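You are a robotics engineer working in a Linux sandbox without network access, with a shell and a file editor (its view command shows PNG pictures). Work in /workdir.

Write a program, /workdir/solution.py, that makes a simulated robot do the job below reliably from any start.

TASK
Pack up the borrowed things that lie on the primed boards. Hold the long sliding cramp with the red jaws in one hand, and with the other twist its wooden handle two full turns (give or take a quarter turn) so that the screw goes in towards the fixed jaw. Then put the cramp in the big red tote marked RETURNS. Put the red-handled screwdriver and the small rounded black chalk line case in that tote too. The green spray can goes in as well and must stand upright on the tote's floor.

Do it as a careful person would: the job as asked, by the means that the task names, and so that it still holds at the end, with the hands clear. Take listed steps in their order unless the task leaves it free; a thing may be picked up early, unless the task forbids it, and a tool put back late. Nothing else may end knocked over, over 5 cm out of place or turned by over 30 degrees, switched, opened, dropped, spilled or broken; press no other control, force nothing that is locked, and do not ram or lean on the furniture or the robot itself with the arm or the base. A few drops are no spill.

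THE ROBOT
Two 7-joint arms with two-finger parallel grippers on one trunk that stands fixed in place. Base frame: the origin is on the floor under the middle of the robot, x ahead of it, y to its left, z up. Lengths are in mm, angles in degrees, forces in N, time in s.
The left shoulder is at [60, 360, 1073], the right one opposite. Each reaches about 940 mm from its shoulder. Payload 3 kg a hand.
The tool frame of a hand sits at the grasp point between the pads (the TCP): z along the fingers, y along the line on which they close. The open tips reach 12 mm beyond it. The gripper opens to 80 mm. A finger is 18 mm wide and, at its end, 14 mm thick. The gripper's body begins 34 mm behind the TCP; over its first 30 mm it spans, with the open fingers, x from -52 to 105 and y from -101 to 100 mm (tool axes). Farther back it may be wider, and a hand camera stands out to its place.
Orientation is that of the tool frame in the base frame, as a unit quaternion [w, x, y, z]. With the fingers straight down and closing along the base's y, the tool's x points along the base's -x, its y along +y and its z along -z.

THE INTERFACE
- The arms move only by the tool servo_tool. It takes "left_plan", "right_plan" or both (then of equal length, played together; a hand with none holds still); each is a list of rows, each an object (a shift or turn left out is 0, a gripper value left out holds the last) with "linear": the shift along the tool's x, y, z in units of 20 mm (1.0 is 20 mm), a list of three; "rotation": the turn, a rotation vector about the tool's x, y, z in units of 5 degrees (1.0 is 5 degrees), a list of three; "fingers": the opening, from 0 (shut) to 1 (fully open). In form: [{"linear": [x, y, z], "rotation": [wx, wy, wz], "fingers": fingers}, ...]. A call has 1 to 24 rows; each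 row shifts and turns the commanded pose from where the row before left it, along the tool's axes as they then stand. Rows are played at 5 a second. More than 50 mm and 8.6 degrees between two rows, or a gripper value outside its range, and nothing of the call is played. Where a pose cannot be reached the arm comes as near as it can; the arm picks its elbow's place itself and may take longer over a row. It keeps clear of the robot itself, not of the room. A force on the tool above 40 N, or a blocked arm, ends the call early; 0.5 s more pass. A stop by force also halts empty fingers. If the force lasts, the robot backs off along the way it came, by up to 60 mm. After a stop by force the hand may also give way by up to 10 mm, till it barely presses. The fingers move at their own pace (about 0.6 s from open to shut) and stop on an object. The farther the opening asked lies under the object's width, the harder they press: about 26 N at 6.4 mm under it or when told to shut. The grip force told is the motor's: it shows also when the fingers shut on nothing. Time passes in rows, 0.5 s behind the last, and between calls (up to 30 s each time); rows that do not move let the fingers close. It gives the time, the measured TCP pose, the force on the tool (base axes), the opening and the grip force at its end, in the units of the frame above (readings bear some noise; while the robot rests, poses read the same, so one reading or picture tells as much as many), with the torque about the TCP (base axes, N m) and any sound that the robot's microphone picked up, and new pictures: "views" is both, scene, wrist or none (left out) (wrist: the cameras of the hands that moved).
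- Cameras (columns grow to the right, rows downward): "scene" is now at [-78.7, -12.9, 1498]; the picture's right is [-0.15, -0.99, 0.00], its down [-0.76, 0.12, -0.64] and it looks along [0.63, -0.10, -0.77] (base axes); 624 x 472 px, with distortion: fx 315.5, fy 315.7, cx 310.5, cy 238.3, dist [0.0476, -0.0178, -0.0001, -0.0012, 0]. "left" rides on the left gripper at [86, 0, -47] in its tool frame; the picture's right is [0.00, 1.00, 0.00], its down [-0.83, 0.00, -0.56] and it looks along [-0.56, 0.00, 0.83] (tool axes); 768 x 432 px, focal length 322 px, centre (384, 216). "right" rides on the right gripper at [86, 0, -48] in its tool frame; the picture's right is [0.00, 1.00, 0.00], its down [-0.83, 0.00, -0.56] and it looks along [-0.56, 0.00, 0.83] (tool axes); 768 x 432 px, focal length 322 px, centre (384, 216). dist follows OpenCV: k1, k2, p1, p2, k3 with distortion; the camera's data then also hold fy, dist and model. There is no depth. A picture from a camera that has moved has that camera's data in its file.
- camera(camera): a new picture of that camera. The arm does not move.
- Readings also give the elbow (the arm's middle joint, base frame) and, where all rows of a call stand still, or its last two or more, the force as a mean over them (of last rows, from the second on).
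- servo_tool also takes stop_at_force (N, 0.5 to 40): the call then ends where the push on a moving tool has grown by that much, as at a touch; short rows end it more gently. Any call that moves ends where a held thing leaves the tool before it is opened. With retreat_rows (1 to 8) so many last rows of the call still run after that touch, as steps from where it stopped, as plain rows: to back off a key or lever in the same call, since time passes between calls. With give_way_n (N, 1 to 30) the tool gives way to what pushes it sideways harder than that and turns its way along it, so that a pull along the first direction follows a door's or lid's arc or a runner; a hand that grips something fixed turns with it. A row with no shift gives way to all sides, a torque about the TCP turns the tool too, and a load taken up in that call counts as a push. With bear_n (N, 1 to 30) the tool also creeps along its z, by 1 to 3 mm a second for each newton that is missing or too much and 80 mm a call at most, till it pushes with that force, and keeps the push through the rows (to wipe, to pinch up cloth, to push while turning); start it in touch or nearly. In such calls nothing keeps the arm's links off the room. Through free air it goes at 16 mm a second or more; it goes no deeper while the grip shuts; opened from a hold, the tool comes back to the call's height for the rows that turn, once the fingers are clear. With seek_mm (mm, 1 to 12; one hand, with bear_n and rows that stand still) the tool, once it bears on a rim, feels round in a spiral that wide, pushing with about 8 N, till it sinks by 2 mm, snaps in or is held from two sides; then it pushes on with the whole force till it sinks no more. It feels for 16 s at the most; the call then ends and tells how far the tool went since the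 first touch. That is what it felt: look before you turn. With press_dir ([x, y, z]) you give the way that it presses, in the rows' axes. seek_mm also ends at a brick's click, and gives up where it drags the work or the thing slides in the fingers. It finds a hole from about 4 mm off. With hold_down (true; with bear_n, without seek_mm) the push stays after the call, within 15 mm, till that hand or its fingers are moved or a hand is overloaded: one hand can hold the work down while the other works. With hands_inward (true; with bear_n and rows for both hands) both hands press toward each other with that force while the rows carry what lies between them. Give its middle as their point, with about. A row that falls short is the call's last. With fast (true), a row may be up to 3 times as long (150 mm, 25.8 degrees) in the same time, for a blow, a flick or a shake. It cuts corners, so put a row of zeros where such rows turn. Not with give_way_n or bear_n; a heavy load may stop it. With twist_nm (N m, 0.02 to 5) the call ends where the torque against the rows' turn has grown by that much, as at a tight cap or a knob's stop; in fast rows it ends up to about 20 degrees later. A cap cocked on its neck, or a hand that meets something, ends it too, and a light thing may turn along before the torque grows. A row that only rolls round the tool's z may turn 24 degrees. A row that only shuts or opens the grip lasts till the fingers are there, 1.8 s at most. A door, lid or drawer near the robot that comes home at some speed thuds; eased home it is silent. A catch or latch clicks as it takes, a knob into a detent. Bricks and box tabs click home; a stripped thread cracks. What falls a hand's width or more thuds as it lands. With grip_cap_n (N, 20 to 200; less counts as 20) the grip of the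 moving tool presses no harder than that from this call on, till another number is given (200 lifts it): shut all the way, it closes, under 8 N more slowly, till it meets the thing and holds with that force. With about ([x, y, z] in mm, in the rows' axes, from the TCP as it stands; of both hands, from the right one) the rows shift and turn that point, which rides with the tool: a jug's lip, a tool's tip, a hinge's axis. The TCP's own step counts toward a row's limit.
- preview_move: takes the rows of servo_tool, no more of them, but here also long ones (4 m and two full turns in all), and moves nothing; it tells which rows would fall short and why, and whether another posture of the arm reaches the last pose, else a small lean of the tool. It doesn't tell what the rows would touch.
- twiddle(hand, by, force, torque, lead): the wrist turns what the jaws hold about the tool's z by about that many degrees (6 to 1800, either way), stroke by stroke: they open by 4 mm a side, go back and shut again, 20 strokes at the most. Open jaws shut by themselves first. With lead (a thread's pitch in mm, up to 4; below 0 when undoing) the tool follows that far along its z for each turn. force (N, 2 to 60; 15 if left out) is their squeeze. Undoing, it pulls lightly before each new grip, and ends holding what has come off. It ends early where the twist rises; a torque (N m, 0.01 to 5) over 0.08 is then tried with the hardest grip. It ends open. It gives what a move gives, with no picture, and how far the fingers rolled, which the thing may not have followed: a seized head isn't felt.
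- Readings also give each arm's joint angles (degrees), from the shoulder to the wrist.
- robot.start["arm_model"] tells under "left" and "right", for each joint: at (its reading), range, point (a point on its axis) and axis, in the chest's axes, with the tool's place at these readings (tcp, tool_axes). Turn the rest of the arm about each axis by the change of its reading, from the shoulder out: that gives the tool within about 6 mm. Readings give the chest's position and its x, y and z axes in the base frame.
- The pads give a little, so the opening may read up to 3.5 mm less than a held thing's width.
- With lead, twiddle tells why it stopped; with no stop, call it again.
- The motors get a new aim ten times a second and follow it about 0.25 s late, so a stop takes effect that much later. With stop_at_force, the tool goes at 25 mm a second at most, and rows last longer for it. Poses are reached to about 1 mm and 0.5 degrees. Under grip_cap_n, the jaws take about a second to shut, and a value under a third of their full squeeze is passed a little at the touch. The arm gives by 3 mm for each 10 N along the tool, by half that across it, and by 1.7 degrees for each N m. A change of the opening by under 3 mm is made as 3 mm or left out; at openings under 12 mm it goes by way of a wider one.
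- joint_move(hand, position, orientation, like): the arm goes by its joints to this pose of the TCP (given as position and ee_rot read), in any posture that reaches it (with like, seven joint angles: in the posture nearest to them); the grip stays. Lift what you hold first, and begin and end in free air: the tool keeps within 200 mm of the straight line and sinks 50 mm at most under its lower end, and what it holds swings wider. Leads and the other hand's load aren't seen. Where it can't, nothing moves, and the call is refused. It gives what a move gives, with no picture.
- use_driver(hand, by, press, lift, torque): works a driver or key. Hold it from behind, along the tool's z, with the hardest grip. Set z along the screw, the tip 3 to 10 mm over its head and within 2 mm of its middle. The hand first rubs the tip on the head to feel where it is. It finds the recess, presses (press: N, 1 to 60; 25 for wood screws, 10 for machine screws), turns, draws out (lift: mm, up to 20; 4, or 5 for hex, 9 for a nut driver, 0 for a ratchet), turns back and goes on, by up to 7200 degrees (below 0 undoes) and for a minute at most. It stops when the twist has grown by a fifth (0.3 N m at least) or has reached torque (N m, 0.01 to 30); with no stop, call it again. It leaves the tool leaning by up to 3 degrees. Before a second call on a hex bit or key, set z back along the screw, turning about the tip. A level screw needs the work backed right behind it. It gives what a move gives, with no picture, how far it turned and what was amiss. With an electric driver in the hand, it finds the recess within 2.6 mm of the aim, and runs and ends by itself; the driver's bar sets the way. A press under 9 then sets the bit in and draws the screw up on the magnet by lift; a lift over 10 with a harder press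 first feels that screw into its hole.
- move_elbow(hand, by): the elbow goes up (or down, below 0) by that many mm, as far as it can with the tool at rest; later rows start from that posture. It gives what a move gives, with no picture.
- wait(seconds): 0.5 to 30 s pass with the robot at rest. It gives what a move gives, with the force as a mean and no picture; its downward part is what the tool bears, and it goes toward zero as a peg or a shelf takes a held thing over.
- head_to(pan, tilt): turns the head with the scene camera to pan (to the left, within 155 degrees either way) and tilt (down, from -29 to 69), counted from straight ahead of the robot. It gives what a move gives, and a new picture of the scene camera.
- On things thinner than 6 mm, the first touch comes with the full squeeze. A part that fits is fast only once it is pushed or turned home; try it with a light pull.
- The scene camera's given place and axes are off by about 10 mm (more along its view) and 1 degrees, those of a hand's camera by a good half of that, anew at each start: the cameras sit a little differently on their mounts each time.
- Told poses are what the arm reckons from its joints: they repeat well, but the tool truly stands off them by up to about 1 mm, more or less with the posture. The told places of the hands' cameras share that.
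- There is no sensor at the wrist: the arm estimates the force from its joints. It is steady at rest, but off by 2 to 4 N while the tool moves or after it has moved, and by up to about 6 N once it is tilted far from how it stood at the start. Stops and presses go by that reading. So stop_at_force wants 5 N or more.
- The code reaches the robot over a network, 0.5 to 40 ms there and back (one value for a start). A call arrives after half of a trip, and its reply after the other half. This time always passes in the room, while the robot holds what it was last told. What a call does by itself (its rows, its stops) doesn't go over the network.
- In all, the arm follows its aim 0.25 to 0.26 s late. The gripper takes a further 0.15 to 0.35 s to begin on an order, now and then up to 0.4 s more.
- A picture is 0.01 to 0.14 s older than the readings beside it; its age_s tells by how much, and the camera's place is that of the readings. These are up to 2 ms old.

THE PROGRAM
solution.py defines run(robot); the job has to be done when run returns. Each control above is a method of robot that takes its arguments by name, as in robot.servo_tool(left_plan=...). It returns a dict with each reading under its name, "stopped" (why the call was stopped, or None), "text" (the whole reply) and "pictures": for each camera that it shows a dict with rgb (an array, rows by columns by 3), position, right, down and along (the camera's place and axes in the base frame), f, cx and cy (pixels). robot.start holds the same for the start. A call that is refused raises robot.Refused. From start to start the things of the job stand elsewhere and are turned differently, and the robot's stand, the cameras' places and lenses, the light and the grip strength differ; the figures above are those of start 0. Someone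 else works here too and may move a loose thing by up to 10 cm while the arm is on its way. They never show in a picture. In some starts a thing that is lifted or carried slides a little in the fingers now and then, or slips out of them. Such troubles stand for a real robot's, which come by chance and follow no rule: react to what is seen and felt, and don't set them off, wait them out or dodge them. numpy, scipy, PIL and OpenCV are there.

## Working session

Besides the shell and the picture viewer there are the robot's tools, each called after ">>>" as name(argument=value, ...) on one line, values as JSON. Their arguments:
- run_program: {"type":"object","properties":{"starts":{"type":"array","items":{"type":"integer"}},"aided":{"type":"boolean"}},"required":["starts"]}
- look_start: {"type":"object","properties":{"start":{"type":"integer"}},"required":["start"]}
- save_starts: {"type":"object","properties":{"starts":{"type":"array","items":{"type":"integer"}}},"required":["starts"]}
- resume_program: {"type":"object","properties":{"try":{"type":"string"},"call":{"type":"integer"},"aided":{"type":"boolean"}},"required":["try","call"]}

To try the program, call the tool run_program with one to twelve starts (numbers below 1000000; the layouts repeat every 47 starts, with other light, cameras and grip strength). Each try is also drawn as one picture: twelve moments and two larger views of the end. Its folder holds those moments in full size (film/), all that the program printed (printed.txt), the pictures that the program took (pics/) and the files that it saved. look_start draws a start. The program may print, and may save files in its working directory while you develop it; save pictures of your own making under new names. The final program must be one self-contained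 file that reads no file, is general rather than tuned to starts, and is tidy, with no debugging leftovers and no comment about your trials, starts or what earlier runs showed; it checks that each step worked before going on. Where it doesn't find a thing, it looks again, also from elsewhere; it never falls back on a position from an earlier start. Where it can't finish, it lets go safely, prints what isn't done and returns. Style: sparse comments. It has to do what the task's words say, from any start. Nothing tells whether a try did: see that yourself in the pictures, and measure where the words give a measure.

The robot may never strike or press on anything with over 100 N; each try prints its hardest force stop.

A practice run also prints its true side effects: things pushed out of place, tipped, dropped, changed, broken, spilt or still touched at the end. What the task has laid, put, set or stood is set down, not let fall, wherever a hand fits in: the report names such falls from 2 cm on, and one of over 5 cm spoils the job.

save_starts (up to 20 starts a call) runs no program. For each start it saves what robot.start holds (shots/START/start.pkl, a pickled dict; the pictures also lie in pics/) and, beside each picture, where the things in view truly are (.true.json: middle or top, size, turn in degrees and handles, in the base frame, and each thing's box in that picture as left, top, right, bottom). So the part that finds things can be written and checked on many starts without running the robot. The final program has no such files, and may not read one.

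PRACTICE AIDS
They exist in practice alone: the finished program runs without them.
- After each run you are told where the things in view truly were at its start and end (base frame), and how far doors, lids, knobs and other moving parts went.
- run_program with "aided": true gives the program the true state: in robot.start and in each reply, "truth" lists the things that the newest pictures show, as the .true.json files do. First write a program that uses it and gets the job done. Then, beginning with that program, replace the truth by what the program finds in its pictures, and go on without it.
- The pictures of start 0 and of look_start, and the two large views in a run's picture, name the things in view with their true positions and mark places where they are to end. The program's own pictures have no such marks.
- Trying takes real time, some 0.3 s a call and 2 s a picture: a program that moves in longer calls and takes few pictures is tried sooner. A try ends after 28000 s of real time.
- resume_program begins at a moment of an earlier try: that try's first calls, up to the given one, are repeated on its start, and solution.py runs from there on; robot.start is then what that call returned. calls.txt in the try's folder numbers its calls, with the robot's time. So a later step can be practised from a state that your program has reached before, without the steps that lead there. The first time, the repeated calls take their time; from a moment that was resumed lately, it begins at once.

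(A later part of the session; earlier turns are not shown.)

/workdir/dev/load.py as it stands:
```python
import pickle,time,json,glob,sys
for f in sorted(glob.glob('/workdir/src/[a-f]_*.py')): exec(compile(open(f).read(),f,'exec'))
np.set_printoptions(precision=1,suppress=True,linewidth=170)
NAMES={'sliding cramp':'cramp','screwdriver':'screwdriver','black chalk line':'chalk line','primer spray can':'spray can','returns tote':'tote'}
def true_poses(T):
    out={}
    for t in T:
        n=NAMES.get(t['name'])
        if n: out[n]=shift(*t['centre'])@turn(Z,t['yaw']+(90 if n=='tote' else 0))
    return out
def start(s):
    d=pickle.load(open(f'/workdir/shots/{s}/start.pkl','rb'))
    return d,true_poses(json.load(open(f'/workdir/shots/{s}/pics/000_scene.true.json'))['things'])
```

```bash
cd /workdir; cat src/d_arm.py src/e_plan.py
```

```text
# ---------------------------------------------------------------- the arms

PALM = np.array([[0, y, -55, 21] for y in range(-81, 82, 18)]
                + [[0, y, -84, 27] for y in (-76, -38, 0, 38, 76)]
                + [[90, 0, -60, 23], [60, 0, -78, 12], [-34, 0, -58, 21], [0, -65, -130, 27], [0, 65, -130, 27]]
                + [[0, 0, z, 48] for z in range(-135, -256, -30)], float)
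# Back along the forearm from the wrist, aside, radius.
FOREARM = np.array([[0, 0, 58], [0, 40, 58], [0, 82, 56], [45, 95, 42], [80, 90, 38], [115, 82, 39],
                    [150, 68, 44], [185, 45, 54], [225, 5, 64], [280, 0, 66], [330, 0, 62]], float)


def finger_balls(opening):
    return np.array([[0, side * (opening / 2 + out), z, radius] for side in (-1, 1)
                     for out, z, radius in ((6, 3, 9), (8, -10, 10), (13, -24, 13))], float)


class Arm:
    """Kinematics of one arm, for stacks of joint angles."""

    def __init__(self, start, hand):
        model = start['arm_model'][hand]
        chest = frame(start['chest axes'], start['chest position'])
        self.zero = np.array(model['at'])
        self.low, self.high = np.array(model['range'], float).T
        self.low[[3, 5]] = 24, 20  # neither past full stretch nor folded onto the forearm
        self.points = carried(chest, np.array(model['point']))
        self.axes = np.array(model['axis']) @ chest[:3, :3].T
        self.axes /= norm(self.axes, axis=1, keepdims=True)
        self.skews = np.array([np.cross(np.eye(3), axis) for axis in self.axes])
        self.tool = chest @ frame(model['tool_axes'], model['tcp'])
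        self.tool[:3, :3] = Rotation.from_matrix(self.tool[:3, :3]).as_matrix()
        self.shoulder = self.points[0]
        self.side = self.axes[0, 2]
        self.parked = np.array([-25.0, -35, 0, 115, 0, 80, -25])

    def fk(self, q):
        """Tool poses, and a point on each joint's axis with that axis."""
        angle = np.radians(np.reshape(q, (-1, 7)) - self.zero)[..., None, None]
        turns = np.eye(3) + np.sin(angle) * self.skews + (1 - np.cos(angle)) * (self.skews @ self.skews)
        pose = np.tile(np.eye(4), (len(angle), 1, 1))
        points, axes = np.empty((2, len(angle), 7, 3))
        for i in range(7):
            points[:, i] = pose[:, :3, :3] @ self.points[i] + pose[:, :3, 3]
            axes[:, i] = pose[:, :3, :3] @ self.axes[i]
            pose[:, :3, :3] = pose[:, :3, :3] @ turns[:, i]
            pose[:, :3, 3] = points[:, i] - pose[:, :3, :3] @ self.points[i]
        return pose @ self.tool, points, axes

    def ik(self, goal, q, steps, relax=False):
        """Least joint motion from q to the goals, as the servo makes it; relax also shuns the limits."""
        for step in range(steps + 1):
            tool, points, axes = self.fk(q)
            miss = goal[:, :3, 3] - tool[:, :3, 3]
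            askew = rotation_of(goal[:, :3, :3] @ tool[:, :3, :3].swapaxes(1, 2))
            if step == steps:
                return q, norm(miss, axis=1) + 3 * norm(askew, axis=1)
            error = np.hstack([miss / 300, np.radians(askew)])
            columns = np.concatenate([np.cross(axes, tool[:, None, :3, 3] - points) / 300, axes], 2)
            rows = columns.swapaxes(1, 2)
            ease = np.zeros_like(q)
            if relax and step < steps - 6:
                ease = -0.3 * ((2 * q - self.high - self.low) / (self.high - self.low)) ** 7
                ease[:, 3] = 0
                error -= (rows @ ease[..., None])[..., 0]
            pull = np.linalg.solve(rows @ columns + 5e-4 * np.eye(6), error[..., None])
            change = ease + (columns @ pull)[..., 0]
            change /= np.maximum(1, np.abs(change).max(1, keepdims=True) / 0.4)
            q = np.clip(q + np.degrees(change), self.low, self.high)

    def seeds(self, goal):
        """Five postures for each goal, with the elbow in different places."""
        offset = goal[:, :3, 3] - self.shoulder
        bearing = self.side * np.degrees(np.arctan2(offset[:, 1], offset[:, 0]))
        stretch = norm(offset, axis=1)[:, None]
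        swivel = np.array([0, -35, 35, -70, 70])
        q = np.zeros((len(goal), 5, 7))
        q[..., 0], q[..., 2] = bearing[:, None] - 0.7 * swivel, swivel
        q[..., 1] = np.interp(stretch, (400, 900), (10, 60))
        q[..., 3] = np.interp(stretch, (400, 900), (135, 60))
        q[..., 4], q[..., 5] = -0.5 * swivel, 110
        q = q.reshape(-1, 7)
        tool, _, axes = self.fk(q)
        left = inv(tool) @ np.repeat(goal, 5, 0)
        roll = np.degrees(np.arctan2(left[:, 1, 0] - left[:, 0, 1], left[:, 0, 0] + left[:, 1, 1]))
        roll *= np.sign((axes[:, 6] * tool[:, :3, 2]).sum(1))
        middle = (self.low[6] + self.high[6]) / 2
        q[:, 6] = (roll - middle + 180) % 360 - 180 + middle
        return np.clip(q, self.low, self.high)

    def in_reach(self, goal):
        shoulder = carried(inv(goal), self.shoulder[None])[..., 0, :]
        return np.hypot(shoulder[..., 2] + 207, np.hypot(shoulder[..., 0], shoulder[..., 1]) - 88) < 719

    def balls(self, q, at_tool):
        """Balls that cover the arm, followed by the given ones that ride on the tool."""
        tool, points, axes = self.fk(q)
        elbow, wrist = points[:, 3:4], points[:, 4:5]
        back = axes[:, 4:5] * np.sign((axes[:, 4:5] * (elbow - wrist)).sum(2, keepdims=True))
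        centres = np.concatenate([
            wrist + FOREARM[:, :1] * back + self.side * FOREARM[:, 1:2] * axes[:, 5:6],
            (wrist + carried(tool, -207 * Z[None])) / 2,
            elbow + [[-45], [45]] * axes[:, 3:4],
            self.shoulder + 0.75 * (points[:, 2:3] - self.shoulder)], 1)
        radii = np.broadcast_to(np.r_[FOREARM[:, 2], 56, 66, 66, 70][:, None], centres.shape[:2] + (1,))
        links = np.concatenate([centres, radii], 2)
        balls = np.concatenate([links, carried_balls(tool, at_tool)], 1)
        return balls.reshape(np.shape(q)[:-1] + balls.shape[1:])


class Rig:
    """The robot's controls, in terms of poses."""

    def __init__(self, robot):
        self.robot, self.state = robot, dict(robot.start)
        self.arms = {hand: Arm(robot.start, hand) for hand in HANDS}

    def call(self, control, **arguments):
        try:
            self.state.update(getattr(self.robot, control)(**arguments))
        except self.robot.Refused as refusal:
            raise Setback(f'{control} was refused: {refusal}') from None
        return self.state['stopped']

    def tool(self, hand):
        axes = Rotation.from_quat(np.roll(self.state[f'{hand}_ee_rot'], -1)).as_matrix().T
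        return frame(axes, self.state[f'{hand}_position'])

    def joints(self, hand):
        return np.array(self.state[f'{hand}_joint angles'])

    def width(self, hand):
        return self.state[f'{hand}_width']

    def force(self, hand):
        return np.array(self.state[f'{hand}_contact_force'])

    def play(self, hand, rows, **options):
        for first in range(0, len(rows), 24):
            stopped = self.call('servo_tool', **{f'{hand}_plan': rows[first:first + 24]}, **options)
            if stopped:
                return stopped
        return None

    def grip(self, hand, opening):
        if opening and abs(opening - self.width(hand)) <= 2:
            return None
        return self.play(hand, [{'fingers': min(opening / 80, 1.0)}])

    def line(self, hand, *goals, step=30.0, angle=7.6, opening=None, **options):
        """Straight through the goals; returns why it stopped short, if it did."""
        rows, pose = [], self.tool(hand)
        for goal in goals:
            move = inv(pose) @ goal
            vector, offset = rotation_of(move), move[:3, 3]
            count = int(max(norm(offset) / step, norm(vector) / angle)) + 1
            for k in range(count):
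                linear = offset @ spin(vector * k / count)[:3, :3] / count
                rows.append({'linear': (linear / 20).tolist(), 'rotation': (vector / count / 5).tolist()})
            pose = goal
        if opening is not None:
            rows[0]['fingers'] = opening / 80
        return self.play(hand, rows, **options)

    def swing(self, hand, q):
        """By the joints to this posture or, if that is refused, by the servo along the same way."""
        tools = self.arms[hand].fk(np.linspace(self.joints(hand), q, 9)[1:])[0]
        orientation = np.roll(Rotation.from_matrix(tools[-1, :3, :3]).as_quat(), 1)
        try:
            return self.call('joint_move', hand=hand, position=tools[-1, :3, 3].tolist(),
                             orientation=orientation.tolist(), like=q.tolist())
        except Setback:
            return self.line(hand, *tools)


# ---------------------------------------------------------------- planning

Grip = namedtuple('Grip', 'thing pose width')  # pose: the tool in the thing's frame
Plan = namedtuple('Plan', 'merit grip path q')
TRUNK = (shift(-120, 0, 1100), (90, 110, 600))
NOTHING = np.empty((0, 4))
STROKE = 90
MARGIN = 4  # the least clearance of a plan
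APART = (0, 0, 0, 10)  # and what the arms keep from each other on top of it


def best(plans):
    return max(filter(None, plans), key=lambda plan: plan.merit, default=None)


def best_hand(plans):
    return max(filter(plans.get, HANDS), key=lambda hand: plans[hand].merit, default=None)


def opening_for(width):
    return min(width + 32, 80)


def load_of(grip):
    return carried_balls(inv(grip.pose), grip.thing.balls) if grip else NOTHING


class Space:
    """One arm among what it has to keep clear of."""

    def __init__(self, arm, boxes, balls):
        self.arm, self.boxes, self.balls = arm, boxes + [TRUNK], balls

    def beside(self, arm, q):
        """The same, with the other arm in these postures as well."""
        return Space(self.arm, self.boxes[:-1], np.vstack([self.balls, *(arm.balls(q, PALM) + APART)]))

    def gap(self, balls):
        return np.minimum(box_gap(balls, self.boxes), ball_gap(balls, self.balls))

    def clearance(self, q, tip, low=False):
        """tip holds the balls of fingers and load; with low, these may touch the boards."""
        balls = self.arm.balls(q, np.vstack([PALM, tip]))
        raised = balls[..., :-len(tip), :] if low else balls
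        own = ball_gap(*np.split(balls[..., len(FOREARM) + 1:, :], [3], -2))
        return np.minimum(np.minimum(self.gap(balls), own), (raised[..., 2] - raised[..., 3]).min(-1) - BOARD)

    def trace(self, paths, anchor, tip):
        """For each tool path, the best joint path and its merit, which is -inf where there is none."""
        arm, length = self.arm, paths.shape[1]
        goals = np.repeat(paths, 5, 0)
        q, miss = np.zeros((len(goals), length, 7)), np.zeros((len(goals), length))
        q[:, anchor], miss[:, anchor] = arm.ik(goals[:, anchor], arm.seeds(paths[:, anchor]), 26, True)
        for i in [*range(anchor + 1, length), *range(anchor - 1, -1, -1)]:
            q[:, i], miss[:, i] = arm.ik(goals[:, i], q[:, i - np.sign(i - anchor)], 5)
        slack = np.minimum(q - arm.low, arm.high - q).min((1, 2))
        sound = (miss.max(1) < 1.5) & (slack > 4) & (np.abs(np.diff(q, axis=1)).max((1, 2), initial=0) < 45)
        room = np.full(len(q), -1.0)
        if sound.any():
            room[sound] = self.clearance(q[sound], tip, low=True).min(1)
        strain = np.abs(q[:, anchor, [2, 4]]).sum(1) / 400
        merit = np.where(room > MARGIN, np.sqrt(room.clip(0, 20) / 20) + np.sqrt(slack.clip(0, 25) / 25) - strain, -np.inf)
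        chosen = 5 * np.arange(len(paths)) + merit.reshape(-1, 5).argmax(1)
        return q[chosen], merit[chosen]

    def choose(self, paths, anchor, tip, bonus=0.0, grip=None):
        """The best of the paths as a plan, or None."""
        keep = self.arm.in_reach(paths).all(1)
        if not keep.any():
            return None
        q, merit = self.trace(paths[keep], anchor, tip)
        merit += np.broadcast_to(bonus, keep.shape)[keep]
        i = merit.argmax()
        return Plan(merit[i], grip, paths[keep][i], q[i]) if np.isfinite(merit[i]) else None

    def route(self, start, goal, tip, laden):
        """Postures that lead from start to goal through free air."""
        ends = np.array([start, goal])
        near = self.clearance(ends, tip)
        share = np.linspace(0, 1, 25)
        wanted = np.minimum(40, np.minimum(near[0] - 1 + 150 * share, near[1] - 1 + 150 * share[::-1]))
        weights = np.array([np.interp(share, np.linspace(0, 1, 4), corner) for corner in np.eye(4)]).T
        straight = np.linspace(start, goal, 4)
        spread = np.array([1, 1.2, 1, 1, 0.7, 0.7, 0.5]) * np.array([0, 1, 1, 0])[:, None]
        tries = straight[None]
        for size in (30, 25, 15, 10, 0):
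            q = weights @ tries
            short = (wanted - self.clearance(q, tip)).clip(0).max(1)
            cost = norm(np.diff(tries, axis=1), axis=2).sum(1) + 10 * short
            if laden:
                up = self.arm.fk(q)[0][:, 2, :3].reshape(len(q), -1, 3)
                sway = norm(up - np.linspace(up[0, 0], up[0, -1], len(share)), axis=2).max(1)
                cost += 500 * (sway - 0.3).clip(0)
            i = cost.argmin()
            if short[i] < 3 and len(tries) == 1:
                return ends[1:]
            if not size:
                break
            noise = rng.normal(size=(70, 4, 7)) * 0.6 + rng.normal(size=(70, 1, 7))
            noise *= spread * size * rng.uniform(0.2, 1, (70, 1, 1))
            noise[0] = 0
            tries = tries[i] + noise
            tries[:, 1:3] = tries[:, 1:3].clip(self.arm.low + 6, self.arm.high - 6)
        if self.clearance(q[i], tip).min() < min(8, near.min() - 3):
            raise Setback('there is no free way for the arm')
        return tries[i, 1:]


def grips_on(thing, pose, sites):
    """All ways to take the thing at that pose, each with its cost."""
    grips, bottom, points = [], thing.bottom(), carried(pose, thing.points)
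    for point, closing, width, tilts, cost in sites:
        point = carried(pose, np.array([point], float))[0]
        near = np.vstack([point, points[norm((points - point)[:, :2], axis=1) < 40]])
        closing = pose[:3, :3] @ closing
        yaw = np.degrees(np.arctan2(-closing[0], closing[1]))
        for tilt, flip in zip(*grid(sorted({*tilts, *np.negative(tilts)}), (0, 180))):
            tool = shift(*point) @ turn(Z, yaw + flip) @ turn(Y, tilt) @ DOWN
            sine, cosine = abs(tool[2, 0]), abs(tool[2, 2])
            off_board = (bottom + 1 + 12 * cosine + 9 * sine - point[2]) / max(cosine, 0.5)
            off_palm = ((point - near) @ tool[:3, 2]).max() - 31
            grip = Grip(thing, inv(pose) @ tool @ shift(z=-max(off_board, off_palm, 0)), width)
            if ball_gap(carried_balls(grip.pose, PALM), thing.balls) > 3:
                grips.append((grip, cost + (tilt / 80) ** 2))
    return grips


def pick_paths(tool):
    """In along the fingers, then straight up; the grasp is the fourth pose."""
    tool = tool[..., None, :, :]
    return np.concatenate([tool @ shift(z=[-90, -55, -25, 0]), shift(z=[35, 75, 120]) @ tool], -3)


def pick_plans(space, thing, pose=None, sites=None):
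    pose = thing.pose if pose is None else pose
    options = [(grip, cost) for grip, cost in grips_on(thing, pose, sites or thing.sites())
               if space.arm.in_reach(pose @ grip.pose)]
    plans = []
    for width in {grip.width for grip, _ in options}:
        alike = [option for option in options if option[0].width == width]
        paths = pick_paths(pose @ np.array([grip.pose for grip, _ in alike]))
        q, merit = space.trace(paths, 3, finger_balls(opening_for(width)))
        plans += [Plan(merit[i] - cost, grip, paths[i], q[i])
                  for i, (grip, cost) in enumerate(alike) if np.isfinite(merit[i])]
    return sorted(plans, key=lambda plan: -plan.merit)


def put_plan(space, others, picks, rests, rise, cost):
    """The best pick together with a way straight down to a resting pose, as a pair of plans.

    others are the footprints to keep off; rests are poses to start the search from; cost rates any pose near them.
    """
    thing = picks[0].grip.thing
    grips = np.array([pick.grip.pose for pick in picks])
    merits = np.array([pick.merit for pick in picks])
    fingers = finger_balls(max(pick.grip.width for pick in picks) + 14)
    used = rng.integers(len(picks), size=len(rests))
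    found = []
    for size in (14, 7, 3, 0):
        tool = rests @ grips[used]
        keep = space.arm.in_reach(tool @ shift(z=3))
        rests, used, tool = rests[keep], used[keep], tool[keep]
        if not keep.any():
            break
        hand = carried_balls(tool, np.vstack([PALM, fingers]))
        load = carried_balls(rests, thing.balls)
        hand_room = box_gap(hand, space.boxes) - MARGIN
        load_room = np.minimum(box_gap(load, space.boxes), ball_gap(load * (1, 1, 0, 1), others)) - MARGIN
        value = merits[used] - cost(rests) + np.minimum(hand_room, 25) / 25 + np.minimum(load_room, 30) / 30
        value += np.minimum(hand_room, load_room).clip(max=4) / 4
        top = np.argsort(-value)[:30]
        found += [(value[i], used[i], tool[i]) for i in top[:20] if min(hand_room[i], load_room[i]) > 0]
        again = np.repeat(top, 25)
        x, y, yaw = rng.normal(size=(3, len(again))) * size
        rests, used = shift(x, y) @ rests[again] @ turn(Z, 0.7 * yaw), used[again]
    if not found:
        return None
    value, used, tool = map(np.array, zip(*found))
    paths = shift(z=rise * np.array([1, 0.75, 0.5, 0.3, 0.12, 0])) @ tool[:, None]
    q, merit = space.trace(paths, 5, fingers)
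    i = (merit + value).argmax()
    if np.isfinite(merit[i]):
        return picks[used[i]], Plan(merit[i] + value[i], picks[used[i]].grip, paths[i], q[i])
    return None


def cramp_rests(tote, cramp):
    """The cramp is too long to lie flat: its fixed jaw goes into a corner, then its end is lowered."""
    paths = []
    for half in (0, 180):
        poses = []
        for pitch, gap, height in ((30, 22, 235), (30, 22, 120), (30, 22, 14), (30, 2, 6), (24, 2, 1),
                                   (18, 2, 0), (13, 2, 0), (7, 2, 0)):
            tilted = turn(Z, 35.8) @ turn(Y, -pitch)
            corner = carried(tilted, cramp.points).min(0)
            poses.append(shift(*(np.r_[gap - tote.INNER, tote.FLOOR + height] - corner)) @ tilted)
        paths.append(tote.pose @ turn(Z, half) @ poses)
    return np.array(paths)


def stand_plan(space, can):
    """Takes the fallen can by its cap, tips it up and draws back; the grasp is the fourth pose."""
    across = np.cross(can.pose[2, :3], Z)
    grips = [grip for grip, _ in grips_on(can, can.pose, [((0, 0, 72), across, 56, (0, 20, 35, 50, 60), 0)])]
    if not grips:
        return None
    tools = can.standing_up() @ np.array([grip.pose for grip in grips])[:, None]
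    paths = np.concatenate([pick_paths(tools[:, 0])[:, :3], tools, tools[:, -1:] @ shift(z=[-30, -70])], 1)
    plan = space.choose(paths, 6, finger_balls(80))
    return plan and plan._replace(grip=Grip(can, inv(can.pose) @ plan.path[3], 56))


def twist_paths(cramp_pose, middle):
    """In to the handle, one stroke, and out again."""
    angles = np.add.outer(middle, STROKE * np.array([0.5, 0.5, 0.5, 0.25, 0, -0.25, -0.5, -0.5, -0.5]))
    away = shift(z=[-90, -45, 0, 0, 0, 0, 0, -45, -90])
    return cramp_pose[..., None, :, :] @ shift(*Cramp.HANDLE) @ turn(X, angles + 180) @ away


def twist_plan(holder, twister, grip):
    """Where one hand is to hold the cramp so that the other can work its handle."""
    x, y, z, yaw, roll, middle = rng.uniform((340, -60, 1010, 60, 15, 65), (480, 160, 1130, 130, 65, 115), (160, 6)).T
    poses = shift(x, y, z) @ turn(Z, yaw) @ turn(X, -roll)
    held, held_merit = holder.trace((poses @ grip.pose)[:, None], 0, np.vstack([finger_balls(18), load_of(grip)]))
    top = np.argsort(-held_merit)[:60]
    q, merit = twister.trace(twist_paths(poses[top], middle[top]), 4, finger_balls(80))
    apart = ball_gap(twister.arm.balls(q, PALM), holder.arm.balls(held[top], PALM)).min(1)
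    merit += held_merit[top] + np.where(apart > 15, np.minimum(apart, 60) / 50, -np.inf) - (z[top] - 1010) / 400
    i = merit.argmax()
    return Plan(merit[i], grip, poses[top[i]] @ grip.pose, held[top[i]]) if np.isfinite(merit[i]) else None
```

```bash
cd /workdir; cat src/f_job.py
```

```text
# ---------------------------------------------------------------- the job

RAISE = 18
TWIST = 720
ATTEMPTS = 14
CLEAR = 1080  # the height at which an empty hand is above everything on the boards
IN_HAND = (3, 1, 4, 1.5, 3, 1)  # how far a held thing may have slid and turned


class Job:
    def __init__(self, robot):
        self.rig = Rig(robot)
        self.tote = Tote()
        self.items = self.cramp, _, _, self.can = Cramp(), Screwdriver(), ChalkLine(), Can()
        self.eyes = Eyes(self.rig, [self.tote, *self.items])
        self.held = dict.fromkeys(HANDS)
        self.packed, self.given_up, self.places = [], [], []
        self.turned, self.raisings = 0.0, 0
        self.in_doubt = True

    # -- moving about

    def follow_hands(self):
        for hand, grip in self.held.items():
            if grip:
                grip.thing.pose = self.rig.tool(hand) @ inv(grip.pose)

    def space(self, hand, *skip, other='now'):
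        """other tells where to reckon with the other arm: 'now', 'parked' or None."""
        self.follow_hands()
        own = self.held[hand] and self.held[hand].thing
        boxes = [box for thing in self.eyes.things
                 if thing.pose is not None and thing not in (*skip, own) for box in thing.boxes()]
        if self.in_doubt:
            boxes.append((shift(750, 0, BOARD), (400, 900, 210)))  # whatever may stand on the boards
        balls = [[*(arm.shoulder - drop * Z), 95] for arm in self.rig.arms.values() for drop in (0, 110, 220)]
        if other:
            arm = self.rig.arms[OTHER[hand]]
            q = arm.parked if other == 'parked' else self.rig.joints(OTHER[hand])
            balls += list(arm.balls(q, np.vstack([PALM, finger_balls(self.rig.width(OTHER[hand]))])) + APART)
        return Space(self.rig.arms[hand], boxes, np.array(balls))

    def tip(self, hand):
        return np.vstack([finger_balls(self.rig.width(hand)), load_of(self.held[hand])])

    def travel(self, hand, goal):
        q = self.rig.joints(hand)
        if np.abs(goal - q).max() < 1:
            return
        for stop in self.space(hand).route(q, goal, self.tip(hand), bool(self.held[hand])):
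            count = int((np.abs(stop - q) / (50, 40, 50, 50, 70, 70, 120)).max()) + 1
            for posture in np.linspace(q, stop, count + 1)[1:]:
                stopped = self.rig.swing(hand, posture)
                self.check_hold(hand)
                if stopped:
                    raise Setback(f'the {hand} arm was stopped on its way')
            q = stop

    def park(self, hand):
        parked = self.rig.arms[hand].parked
        if not self.held[hand] and np.abs(self.rig.joints(hand) - parked).max() > 12:
            self.travel(hand, parked)

    def rise(self):
        for hand in HANDS:
            tool = self.rig.tool(hand)
            if not self.held[hand] and tool[2, 3] < CLEAR - 5:
                self.rig.line(hand, shift(z=CLEAR - tool[2, 3]) @ tool, step=5, stop_at_force=15)

    def check_hold(self, hand):
        rig, grip = self.rig, self.held[hand]
        if grip and rig.state['stopped']:
            rig.grip(hand, 0)
        if grip and rig.width(hand) < grip.width - 10:
            self.follow_hands()
            self.held[hand], grip.thing.pose = None, grip.thing.seated()
            raise Setback(f'the {grip.thing.name} slipped out of the fingers')

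    # -- looking

    def lying(self):
        """The tote and the things that are neither in it nor in a hand."""
        away = self.packed + [grip.thing for grip in self.held.values() if grip]
        return [thing for thing in self.eyes.things if thing not in away]

    def look_at(self, hand, target, distance, rolls):
        """Brings a hand's camera to where it sees the target from about that distance; gives its view, if any."""
        lean, bearing, roll = grid((0, 15, 30), range(0, 360, 30), rolls)
        tools = (shift(*target) @ turn(Z, bearing) @ turn(Y, -lean) @ turn(Z, roll - bearing) @ turn(Y, 27)
                 @ DOWN @ shift(-86, 0, 47) @ shift(*(-distance * turn(Y, -27)[:3, 2])))
        plan = self.space(hand).choose(tools[:, None], 0, self.tip(hand), -lean / 40)
        if not plan:
            return []
        self.travel(hand, plan.q[0])
        self.rig.grip(hand, 80)
        return [self.eyes.view(hand)]

    def look_round(self, target):
        views = []
        for hand in HANDS:
            if self.held[hand]:
                views.append(self.eyes.view(hand))
            else:
                self.park(OTHER[hand])
                for rolls in ((-80, -60), (80, 60)):
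                    views += self.look_at(hand, target, 500, rolls)
        self.park('left')
        return views + [self.eyes.view('scene')]

    def survey(self):
        """Finds what lies about, looking from further places for as long as something is missing."""
        eyes, tote, things = self.eyes, self.tote, self.lying()
        before, again = tote.pose, tote.pose is not None
        self.rise()
        views = [] if again else [eyes.view(name) for name in eyes.cameras]
        poses = [pose for thing in things for pose in ([thing.pose] if again else eyes.guesses(thing, views)[:1])]
        middle = np.mean([pose[:2, 3] for pose in poses if pose is not None] or [(600, 0)], 0)
        for offset in ((0, 40), (150, 200), (-200, 150), (0, -250)):
            views += self.look_round((*(middle + offset), BOARD))
            eyes.locate(things, views, again)
            if tote.pose is None:
                tote.pose = before
            if all(thing.pose is not None for thing in things if thing not in self.given_up):
                break
        if tote.pose is None:
            raise Setback('the tote is not to be seen')
        for thing in self.packed:
            thing.pose = max(tote.pose @ turn(Z, [0, 180]) @ inv(before), key=np.trace) @ thing.pose
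        for thing in things[1:]:
            if thing.pose is not None and not self.note_if_packed(thing) and abs(thing.bottom() - BOARD) < 4:
                self.places.append(thing.pose[:2, 3])
        self.in_doubt = False

    def note_if_packed(self, thing):
        inside = self.tote.holds(thing)
        if inside and (thing is not self.can or thing.upright()):
            self.packed.append(thing)
        return inside

    def observe(self, hand):
        """Makes sure that nothing has been moved; gives the hand's view."""
        self.follow_hands()
        views = [self.eyes.view(name) for name in (hand, 'scene')]
        for thing in self.lying():
            if thing.pose is not None and self.eyes.has_moved(thing, views):
                raise Setback(f'the {thing.name} is no longer where it was')
        return views[0]

    def refit_grip(self, hand, views):
        """Finds how the load sits in the hand by now."""
        self.follow_hands()
        grip = self.held[hand]
        seen = self.eyes.follow(grip.thing, views, IN_HAND)
        self.held[hand] = grip._replace(pose=inv(grip.thing.pose) @ self.rig.tool(hand))
        return seen

    # -- taking and setting down

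    def approach(self, hand, grip):
        """Looks at the thing twice more on the way in; gives the pose in which to grip it."""
        rig, thing = self.rig, grip.thing
        seen = self.eyes.follow(thing, [self.observe(hand)])
        if seen:
            path = pick_paths(thing.pose @ grip.pose)
            rig.line(hand, *path[:2], step=10, opening=opening_for(grip.width), stop_at_force=8)
        if not seen or not self.eyes.follow(thing, [self.eyes.view(hand)]):
            raise Setback(f'the {thing.name} is not where it was expected')
        path = pick_paths(thing.pose @ grip.pose)
        if rig.line(hand, *path[1:3], step=10, stop_at_force=8) or rig.line(hand, path[3], step=3, stop_at_force=6):
            rig.line(hand, rig.tool(hand) @ shift(z=-1.5))
        return path[3]

    def close_on(self, hand, plan):
        rig, grip, thing = self.rig, plan.grip, plan.grip.thing
        self.travel(hand, plan.q[0])
        rig.grip(hand, 80)
        goal = self.approach(hand, grip)

        def arrived():
            return norm(rig.tool(hand)[:3, 3] - goal[:3, 3]) < 11

        if arrived() and rig.grip(hand, 0):
            rig.line(hand, rig.tool(hand) @ shift(z=-1.5))
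            rig.grip(hand, 0)
        if not arrived() or not -6 < rig.width(hand) - grip.width < 8:
            rig.grip(hand, opening_for(grip.width))
            rig.line(hand, goal @ shift(z=-90))
            raise Setback(f'the fingers did not get hold of the {thing.name}')
        self.held[hand] = grip._replace(pose=inv(thing.pose) @ rig.tool(hand))

    def lift(self, hand):
        tool = self.rig.tool(hand)
        for height, step in ((35, 8), (120, 20)):
            self.rig.line(hand, shift(z=height) @ tool, step=step)
            self.check_hold(hand)

    def open_hand(self, hand, opening):
        self.follow_hands()
        self.held[hand] = None
        self.rig.grip(hand, opening)

    def release(self, hand, clear):
        """Opens a little, rises straight up by that much and sees where the thing has come to rest."""
        grip, tool = self.held[hand], self.rig.tool(hand)
        self.open_hand(hand, grip.width + 14)
        self.rig.line(hand, shift(z=30) @ tool, step=8)
        self.rig.line(hand, shift(z=clear) @ tool)
        seen = self.eyes.follow(grip.thing, [self.eyes.view(hand)], grip.thing.spread)
        if grip.thing is self.can and not seen:
            raise Setback('the spray can is not seen standing')
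        self.note_if_packed(grip.thing)

    def carry(self, hand, plan):
        """Brings the load over its place; gives the way down, corrected by what is seen there."""
        before = self.tote.pose
        self.travel(hand, plan.q[0])
        view = self.observe(hand)
        self.eyes.follow(self.tote, [view])
        self.refit_grip(hand, [view])
        return self.tote.pose @ inv(before) @ plan.path @ inv(plan.grip.pose) @ self.held[hand].pose

    def put(self, hand, plan):
        """Lowers the load onto its place until it is felt to stand there."""
        rig, path = self.rig, self.carry(hand, plan)
        (rig.line(hand, path[0], shift(z=20) @ path[-1], step=5, stop_at_force=9)
         or rig.line(hand, shift(z=-14) @ path[-1], step=1.5, stop_at_force=6))
        self.check_hold(hand)
        height = rig.tool(hand)[2, 3]
        if height > path[-1, 2, 3] + 20:
            rig.line(hand, path[0], step=15)
            self.check_hold(hand)
            raise Setback(f'the {plan.grip.thing.name} met something on its way down')
        self.release(hand, path[0, 2, 3] - height)

    def footprints(self, but):
        return np.vstack([[(0, 0, 0, 0)], *(thing.footprint() for thing in self.items
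                                            if thing is not but and thing.pose is not None)])

    def plan_to_tote(self, space, picks):
        thing, tote = picks[0].grip.thing, self.tote
        x, y, yaw = rng.uniform(-1, 1, (3, 4000))
        rests = tote.pose @ shift(x * 150, y * 130, tote.FLOOR + thing.height) @ turn(Z, 180 * yaw)

        def cost(poses):
            return 100.0 * (np.abs((inv(tote.pose) @ poses)[:, :2, 3]) > tote.INNER).any(1)

        return put_plan(space, self.footprints(thing), picks, rests, 235, cost)

    def plan_to_board(self, space, picks, reserved=NOTHING):
        """To a spot between those where things have lain, near the arm that serves the tote."""
        thing, places = picks[0].grip.thing, np.array(self.places)
        spots = rng.dirichlet(np.full(len(places), 1.6 / len(places)), 1500) @ places
        spots += 0.1 * (places.mean(0) - spots)
        rests = shift(*spots.T, BOARD + thing.height) @ turn(Z, rng.uniform(0, 360, len(spots)))
        shoulder = min((arm.shoulder[:2] for arm in self.rig.arms.values()),
                       key=lambda place: norm(place - self.tote.pose[:2, 3]))

        def cost(poses):
            place = poses[:, :2, 3]
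            astray = norm(place[:, None] - spots[:300], axis=2).min(1)
            return (norm(place - shoulder, axis=1) - 620).clip(0) / 100 + (astray - 10).clip(0) / 5

        return put_plan(space, np.vstack([self.footprints(thing), reserved]), picks, rests, 110, cost)

    def move(self, thing, *planners):
        """Takes the thing, unless a hand has it already, and sets it down by the first planner that finds a way."""
        hands = list(filter(self.held.get, HANDS))
        if thing is self.can and not hands and not thing.upright():
            return self.stand_can_up()
        spaces = {hand: self.space(hand, thing, other='parked') for hand in hands or HANDS}
        picks = {hand: [Plan(0, self.held[hand], None, None)] if hands else pick_plans(spaces[hand], thing)
                 for hand in spaces}
        for planner in planners:
            options = [(hand, planner(spaces[hand], picks[hand])) for hand in picks if picks[hand]]
            options = [(hand, *plans) for hand, plans in options if plans]
            if options:
                hand, pick, put = max(options, key=lambda option: option[2].merit)
                self.park(OTHER[hand])
                if not hands:
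                    self.close_on(hand, pick)
                    self.lift(hand)
                return self.put(hand, put)
        raise (Setback if hands else Blocked)(f'there is no way to move the {thing.name}')

    def make_room(self, thing):
        """Sets aside whatever keeps the hands from the thing."""
        for other in reversed(self.lying()[1:]):
            if other is thing or other.pose is None:
                continue
            picks = {hand: best(pick_plans(self.space(hand, thing, other, other='parked'), thing)) for hand in HANDS}
            hand = best_hand(picks)
            if hand:
                swept = self.rig.arms[hand].balls(picks[hand].q, np.vstack([PALM, finger_balls(80)])).reshape(-1, 4)
                swept = swept[swept[:, 2] - swept[:, 3] < BOARD + 2 * other.height + 25] * (1, 1, 0, 1) + APART
                return self.move(other, partial(self.plan_to_board, reserved=swept))
        raise Setback(f'the {thing.name} is out of reach')

    def stand_can_up(self):
        rig, can = self.rig, self.can
        plans = {hand: stand_plan(self.space(hand, can, other='parked'), can) for hand in HANDS}
        hand = best_hand(plans)
        if not hand:
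            raise Setback('there is no way to stand the spray can up')
        self.park(OTHER[hand])
        self.close_on(hand, plans[hand])
        tools = can.standing_up() @ self.held[hand].pose
        rig.line(hand, *(shift(z=3) @ tools), step=8, angle=3)
        rig.line(hand, shift(z=-10) @ rig.tool(hand), step=1.5, stop_at_force=5)
        self.check_hold(hand)
        self.open_hand(hand, 80)
        rig.line(hand, rig.tool(hand) @ shift(z=-70), step=10)
        self.in_doubt = True

    # -- the cramp

    def plan_cramp_to_tote(self, space, grip):
        paths = cramp_rests(self.tote, self.cramp) @ grip.pose
        return space.choose(paths, 4, finger_balls(grip.width + 14), grip=grip)

    def plan_cramp_picks(self, space, pose):
        """The picks whose grip also serves for laying the cramp in the tote."""
        alone = self.space('right', self.cramp, other='parked')
        options = [(pick, self.plan_cramp_to_tote(alone, pick.grip)) for pick in pick_plans(space, self.cramp, pose)]
        return [pick._replace(merit=pick.merit + put.merit) for pick, put in options if put]

    def plan_deep_grip(self):
        """On the board the bar reaches only the finger tips, so the left hand first raises one end."""
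        cramp, options = self.cramp, []
        left, right = self.space('left', cramp, other=None), self.space('right', cramp, other=None)
        for along, pivot in cramp.ENDS:
            tipped = cramp.tipped(pivot, BOARD + RAISE)
            sites = [((along, 30, -2), Y, 18, (0, 15, 30, 42), 0)]
            raisings = pick_plans(left, cramp, sites=sites)
            for pick in self.plan_cramp_picks(right, tipped)[:4]:
                raisings += pick_plans(left.beside(right.arm, pick.q[3:4]), cramp, sites=sites)[:2]
            for raising in raisings:
                picks = self.plan_cramp_picks(right.beside(left.arm, raising.q[[0, 3]]), tipped)
                options += [(raising, inv(cramp.pose) @ tipped, pick) for pick in picks]
        return max(options, key=lambda option: option[0].merit + option[2].merit, default=None)

    def take_deep_grip(self, raising, tipping, pick):
        rig = self.rig
        self.park('right')
        self.close_on('left', raising)
        down = rig.tool('left')
        try:
            rig.line('left', self.cramp.pose @ tipping @ self.held['left'].pose, step=6)
            self.check_hold('left')
            self.close_on('right', pick)
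        finally:
            if self.held['left']:
                if not self.held['right']:
                    rig.line('left', down, step=4, stop_at_force=10)
                self.open_hand('left', 34)
                rig.line('left', rig.tool('left') @ shift(z=-90))
        self.park('left')

    def take_cramp(self):
        plans = self.raisings < 3 and self.plan_deep_grip()
        if plans:
            self.raisings += 1
            self.take_deep_grip(*plans)
            self.raisings = 0
        else:
            pick = best(self.plan_cramp_picks(self.space('right', self.cramp, other='parked'), self.cramp.pose))
            if not pick:
                return self.move(self.cramp, self.plan_to_board)
            self.park('left')
            self.close_on('right', pick)
        self.lift('right')

    def measure_cramp(self, path):
        """Finds how the cramp sits in the right hand, from both ends of the left hand's stroke."""
        rig, views = self.rig, []
        for tool in (path[-1], path[0]):
            rig.line('left', *turning(rig.tool('left'), tool))
            views.append(self.eyes.view('left'))
        self.check_hold('right')
        if not self.refit_grip('right', views + [self.eyes.view('right')]):
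            raise Setback('the cramp is not seen in the hand')

    def strokes(self, path):
        """Turns the handle on, a quarter turn at a time, for as long as all feels right."""
        rig = self.rig
        while self.turned < TWIST - 20:
            rig.grip('left', 0)
            if not 16 < rig.width('left') < 24:
                raise Setback('the fingers are not on the handle')
            start = rig.tool('left')
            stopped = rig.line('left', start @ turn(X, -min(STROKE, TWIST - self.turned)))
            gained = -rotation_of(inv(start) @ rig.tool('left'))[0]
            self.turned += gained
            self.cramp.screw_in(gained)
            if stopped or rig.width('left') < 16 or rig.width('right') < 14:
                raise Setback('a stroke at the handle went amiss')
            rig.grip('left', 40)
            if self.turned < TWIST - 20:
                rig.line('left', path[2])

    def twist(self):
        rig = self.rig
        self.park('left')
        holder, twister = self.space('right', other=None), self.space('left', self.cramp, other=None)
        plan = twist_plan(holder, twister, self.held['right'])
        if not plan:
            raise Setback('there is no room to work the handle')
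        self.travel('right', plan.q[0])
        plan = self.space('left', self.cramp).choose(
            twist_paths(self.cramp.pose, np.arange(65, 116, 10)), 4, finger_balls(80))
        if not plan:
            raise Setback('the left hand does not reach the handle')
        stroke = inv(self.cramp.pose) @ plan.path
        self.travel('left', plan.q[-1])
        rig.grip('left', 80)
        self.measure_cramp(plan.path)
        path = self.cramp.pose @ stroke
        try:
            if rig.line('left', path[0], path[2], step=5, opening=44, stop_at_force=8):
                raise Setback('the left hand met the cramp on its way to the handle')
            self.strokes(path)
        finally:
            rig.grip('left', 44)
            rig.line('left', rig.tool('left') @ shift(z=-90), opening=80)
        self.measure_cramp(path)

    def lay_cramp(self):
        self.park('left')
        plan = self.plan_cramp_to_tote(self.space('right'), self.held['right'])
        if not plan:
            return self.move(self.cramp, self.plan_to_board)
        rig, path = self.rig, self.carry('right', plan)
        (rig.line('right', *path[:3], step=5, stop_at_force=10)
         or rig.line('right', *path[3:], step=2.5, angle=1, stop_at_force=12))
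        self.check_hold('right')
        if rig.tool('right')[2, 3] > path[5, 2, 3] + 8:
            rig.line('right', path[2], path[0], step=15)
            self.check_hold('right')
            raise Setback('the cramp met something on its way down')
        self.release('right', 200)

    # -- the whole

    def step(self, thing):
        grip = self.held['left'] or self.held['right']
        if grip and grip.thing is not thing or self.held['left'] and thing is self.cramp:
            self.move(grip.thing, self.plan_to_board)
        elif thing is not self.cramp:
            self.move(thing, self.plan_to_tote, self.plan_to_board)
        elif not self.held['right']:
            self.take_cramp()
        elif self.turned < TWIST - 20:
            self.twist()
        else:
            self.lay_cramp()

    def pack(self, thing):
        for _ in range(ATTEMPTS):
            try:
                if self.in_doubt or thing.pose is None:
                    self.survey()
                if thing.pose is not None and thing not in self.packed:
                    try:
                        self.step(thing)
                    except Blocked:
                        self.make_room(thing)
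                if thing.pose is None or thing in self.packed:
                    return
            except Setback as setback:
                print(f'Setback: {setback}.')
                self.in_doubt = True

    def let_go(self, hand):
        """Sets the load down on the boards or, failing that, on whatever is below it."""
        self.in_doubt = False
        try:
            self.move(self.held[hand].thing, self.plan_to_board)
        except Setback:
            if self.held[hand]:
                tool = self.rig.tool(hand)
                self.rig.line(hand, shift(z=BOARD - tool[2, 3]) @ tool, step=4, stop_at_force=8)
                self.open_hand(hand, 80)
        self.in_doubt = True

    def run(self):
        for thing in self.items:
            self.pack(thing)
            for hand in filter(self.held.get, HANDS):
                self.let_go(hand)
            if thing not in self.packed:
                self.given_up.append(thing)
        self.rise()
        for hand in HANDS:
            with suppress(Setback):
                self.park(hand)
        if self.turned < TWIST - 20:
            print(f'Not done: the handle has been turned by only {self.turned:.0f} degrees.')
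        for thing in self.items:
            if thing not in self.packed:
                print(f'Not done: the {thing.name} is not packed as asked.')


def turning(start, goal):
    """Way points round the handle, 90 mm from it."""
    hub = start @ shift(z=90)
    vector = rotation_of(inv(start) @ goal)
    return [hub @ spin(vector * k) @ shift(z=-90) for k in (0.25, 0.5, 0.75)] + [goal]


def run(robot):
    Job(robot).run()
```

```bash
cd /workdir; ls dev; cat dev/wrap.py; cat dev/m2.py; cat dev/p1.py; cat dev/sub.py
```

```text
START.py
base0.py
brief.py
e1.py
e2.py
e3.py
e4.py
e5.py
h1.py
h2.py
h3.py
h4.py
kin.py
lay.py
lg.py
load.py
m1.py
m2.py
m3.py
mock.py
mont.py
p1.py
p2.py
p3.py
rect.py
shape.py
show.py
stub.py
sub.py
t1.py
t10.py
t2.py
t3.py
t4.py
t5.py
t6.py
t7.py
t8.py
t9.py
v1.py
v10.py
v11.py
v12.py
v13.py
v2.py
v3.py
v4.py
v5.py
v6.py
v7.py
v8.py
v9.py
vis.py
wrap.py
x1.py
x2.py
x3.py
x4.py
x5.py

import pickle,time
NAMES={'sliding cramp':'cramp','screwdriver':'screwdriver','black chalk line':'chalk line','primer spray can':'spray can','returns tote':'tote'}
TEXT=[]; _print=print
def print(*a): TEXT.append(' '.join(map(str,a)))
LOG=[]; J={'tag':'','truth':{}}
def fmt(e,d=0): return '['+' '.join(f'{v:.{d}f}' for v in e)+']'
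def now(): return f"{J['job'].rig.state['t']:.0f}"
_view=Eyes.view
def view(self,name):
    v=_view(self,name); st=self.rig.state; j=J['job']
    T=st.get('truth') or []; T=T['things'] if isinstance(T,dict) else T
    for t in T:
        if t['name']!='tote': J['truth'][NAMES.get(t['name'],t['name'])]=t
    pic=dict(st['pictures'][name]); pic['rgb']=cv2.imencode('.png',np.ascontiguousarray(pic['rgb']))[1]
    LOG.append(dict(cam=name,tag=J['tag'],state={**{k:x for k,x in st.items() if k not in('arm_model','pictures')},'pictures':{name:pic}},
        held={h:g and (g.thing.name,g.pose) for h,g in j.held.items()},poses={t.name:t.pose for t in self.things},packed=[t.name for t in j.packed],
        cams={n:(c.pose,c.white) for n,c in self.cameras.items()},cov=self.covariance.copy()))
    return v
Eyes.view=view
def terr(t):
    x=J['truth'].get(t.name)
    if t.pose is None: return 'NONE'
    return fmt(t.pose[:3,3]-x['centre'])+(f"t{x['tilt']}" if x['tilt'] else '') if x else ''
_follow=Eyes.follow
def follow(self,thing,views,*a):
    b=thing.pose; F=[]; fit=self.fit; self.fit=lambda *x:(F.append(fit(*x)),F[-1])[1]
    r=_follow(self,thing,views,*a); del self.fit; d=inv(b)@thing.pose
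    if thing.name!='tote' or not r: print(f"   #{len(LOG)-1} {thing.name[:5]} {'' if r else 'UNSEEN '}s{F[0].seen[thing]:.1f} m{F[0].match[thing]:.2f} d{fmt(np.r_[d[:3,3],rotation_of(d)])} e{terr(thing)}")
    return r
Eyes.follow=follow
_call=Rig.call
def call(self,control,**a):
    try: r=_call(self,control,**a)
    except Setback as s: print(now(),str(s)[:70]); raise
    if r and 'as much as was asked' not in r: print(now(),control,str(r)[:100])
    elif r: print('   touch',fmt(self.tool('left' if 'left_plan' in a else 'right')[:3,3]))
    if control=='joint_move':
        e=np.abs(self.joints(a['hand'])-a['like']).max()
        if e>25: print(now(),'posture off',round(e),fmt(a['like']),fmt(self.joints(a['hand'])))
    return r
Rig.call=call
def _w(n):
    f=getattr(Job,n)
    def g(self,*a):
        J['tag']=n
        if n=='close_on': print(now(),'pick',a[0],a[1].grip.thing.name,f'{a[1].merit:.1f}',fmt(a[1].path[3,:3,2],1))
        elif n=='put': print(now(),'put',a[0],f'{a[1].merit:.1f}',fmt(a[1].path[-1,:3,3]))
        elif n in('twist','lay_cramp','stand_can_up','make_room'): print(now(),n)
        r=f(self,*a)
        if n=='survey': print(now(),'survey',*[terr(t) for t in self.lying()])
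        if n=='twist': print('   turned',round(self.turned),J['truth'].get('sliding cramp handle',{}).get('now'),'grip',fmt(self.held['right'].pose[:3,3]))
        return r
    setattr(Job,n,g)
for _n in ('close_on','put','twist','lay_cramp','survey','release','measure_cramp','stand_can_up','make_room'): _w(_n)
def run(robot):
    J['job']=Job(robot); t0=time.time()
    try: J['job'].run()
    finally:
        print(now(),'end; real',round(time.time()-t0),'cpu',round(time.process_time()))
        open('log.txt','w').write('\n'.join(TEXT)+'\n'); _print(sum(t.startswith('Setb') for t in TEXT),'setbacks',*[t for t in TEXT if t.startswith('Not')])
        pickle.dump((robot.start['arm_model'],LOG),open('log.pkl','wb'))
exec(open('/workdir/dev/load.py').read()); exec(open('/workdir/dev/mock.py').read())
import io,contextlib
OUT=[]
def _w(n):
    f=getattr(Job,n)
    def g(self,*a):
        if n=='close_on': OUT.append(f"{a[0][0].upper()}:{a[1].grip.thing.name[:3]}{np.degrees(np.arccos(min(1,-a[1].path[3,2,2]))):.0f}")
        if n=='stand_can_up': OUT.append('STAND')
        return f(self,*a)
    setattr(Job,n,g)
for n in ('close_on','stand_can_up'): _w(n)
for s in map(int,sys.argv[1:]):
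    m=Mock(s); true_eyes(m); OUT.clear(); t0=time.time(); b=io.StringIO()
    with contextlib.redirect_stdout(b): j=Job(m); j.run()
    print(s,*OUT,f'miss{m.worst:.0f}' if m.worst else '',f'{time.time()-t0:.0f}s',*dict.fromkeys(b.getvalue().split('\n')),flush=True)
exec(open('/workdir/dev/load.py').read()); exec(open('/workdir/dev/mock.py').read())
def setup(s,gone):
    m=Mock(s); j=Job(m); j.in_doubt=False
    for t in j.eyes.things: t.pose=m.T[t.name]
    j.places=[t.pose[:2,3] for t in j.items]
    for t in j.items[:gone]: t.pose=None
    return m,j
if __name__=='__main__':
  for s,k in ((6,2),(9,2),(11,2),(24,2),(29,2),(37,2),(19,1),(30,1),(12,3),(20,3)):
    m,j=setup(s,k); t=j.items[k]
    print(s,*[f"{x.name[:3]} {x.pose[0,3]:.0f},{x.pose[1,3]:.0f},{heading(x.pose):.0f}" for x in j.eyes.things if x.pose is not None],sep='|')
    G=grips_on(t,t.pose,t.sites())
    for h in HANDS:
        sp=j.space(h,t,other='parked'); R=[g for g,c in G if sp.arm.in_reach(t.pose@g.pose)]
        room=[box_gap(carried_balls(pick_paths(t.pose@g.pose),np.vstack([PALM,finger_balls(opening_for(g.width))])),sp.boxes).min() for g in R]
        print('   ',h,len(G),len(R),len(pick_plans(sp,t)),np.sort(room)[::-1][:6])
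def sub(f,*pairs):
    s=open(f).read()
    for a,b in pairs:
        assert s.count(a)==1,(f,a,s.count(a))
        s=s.replace(a,b)
    open(f,'w').write(s)
def between(f,a,b,new):
    s=open(f).read(); assert s.count(a)==1,(a,s.count(a)); i=s.index(a); k=s.index(b,i) if b else len(s)
    open(f,'w').write(s[:i]+new+s[k:])
```

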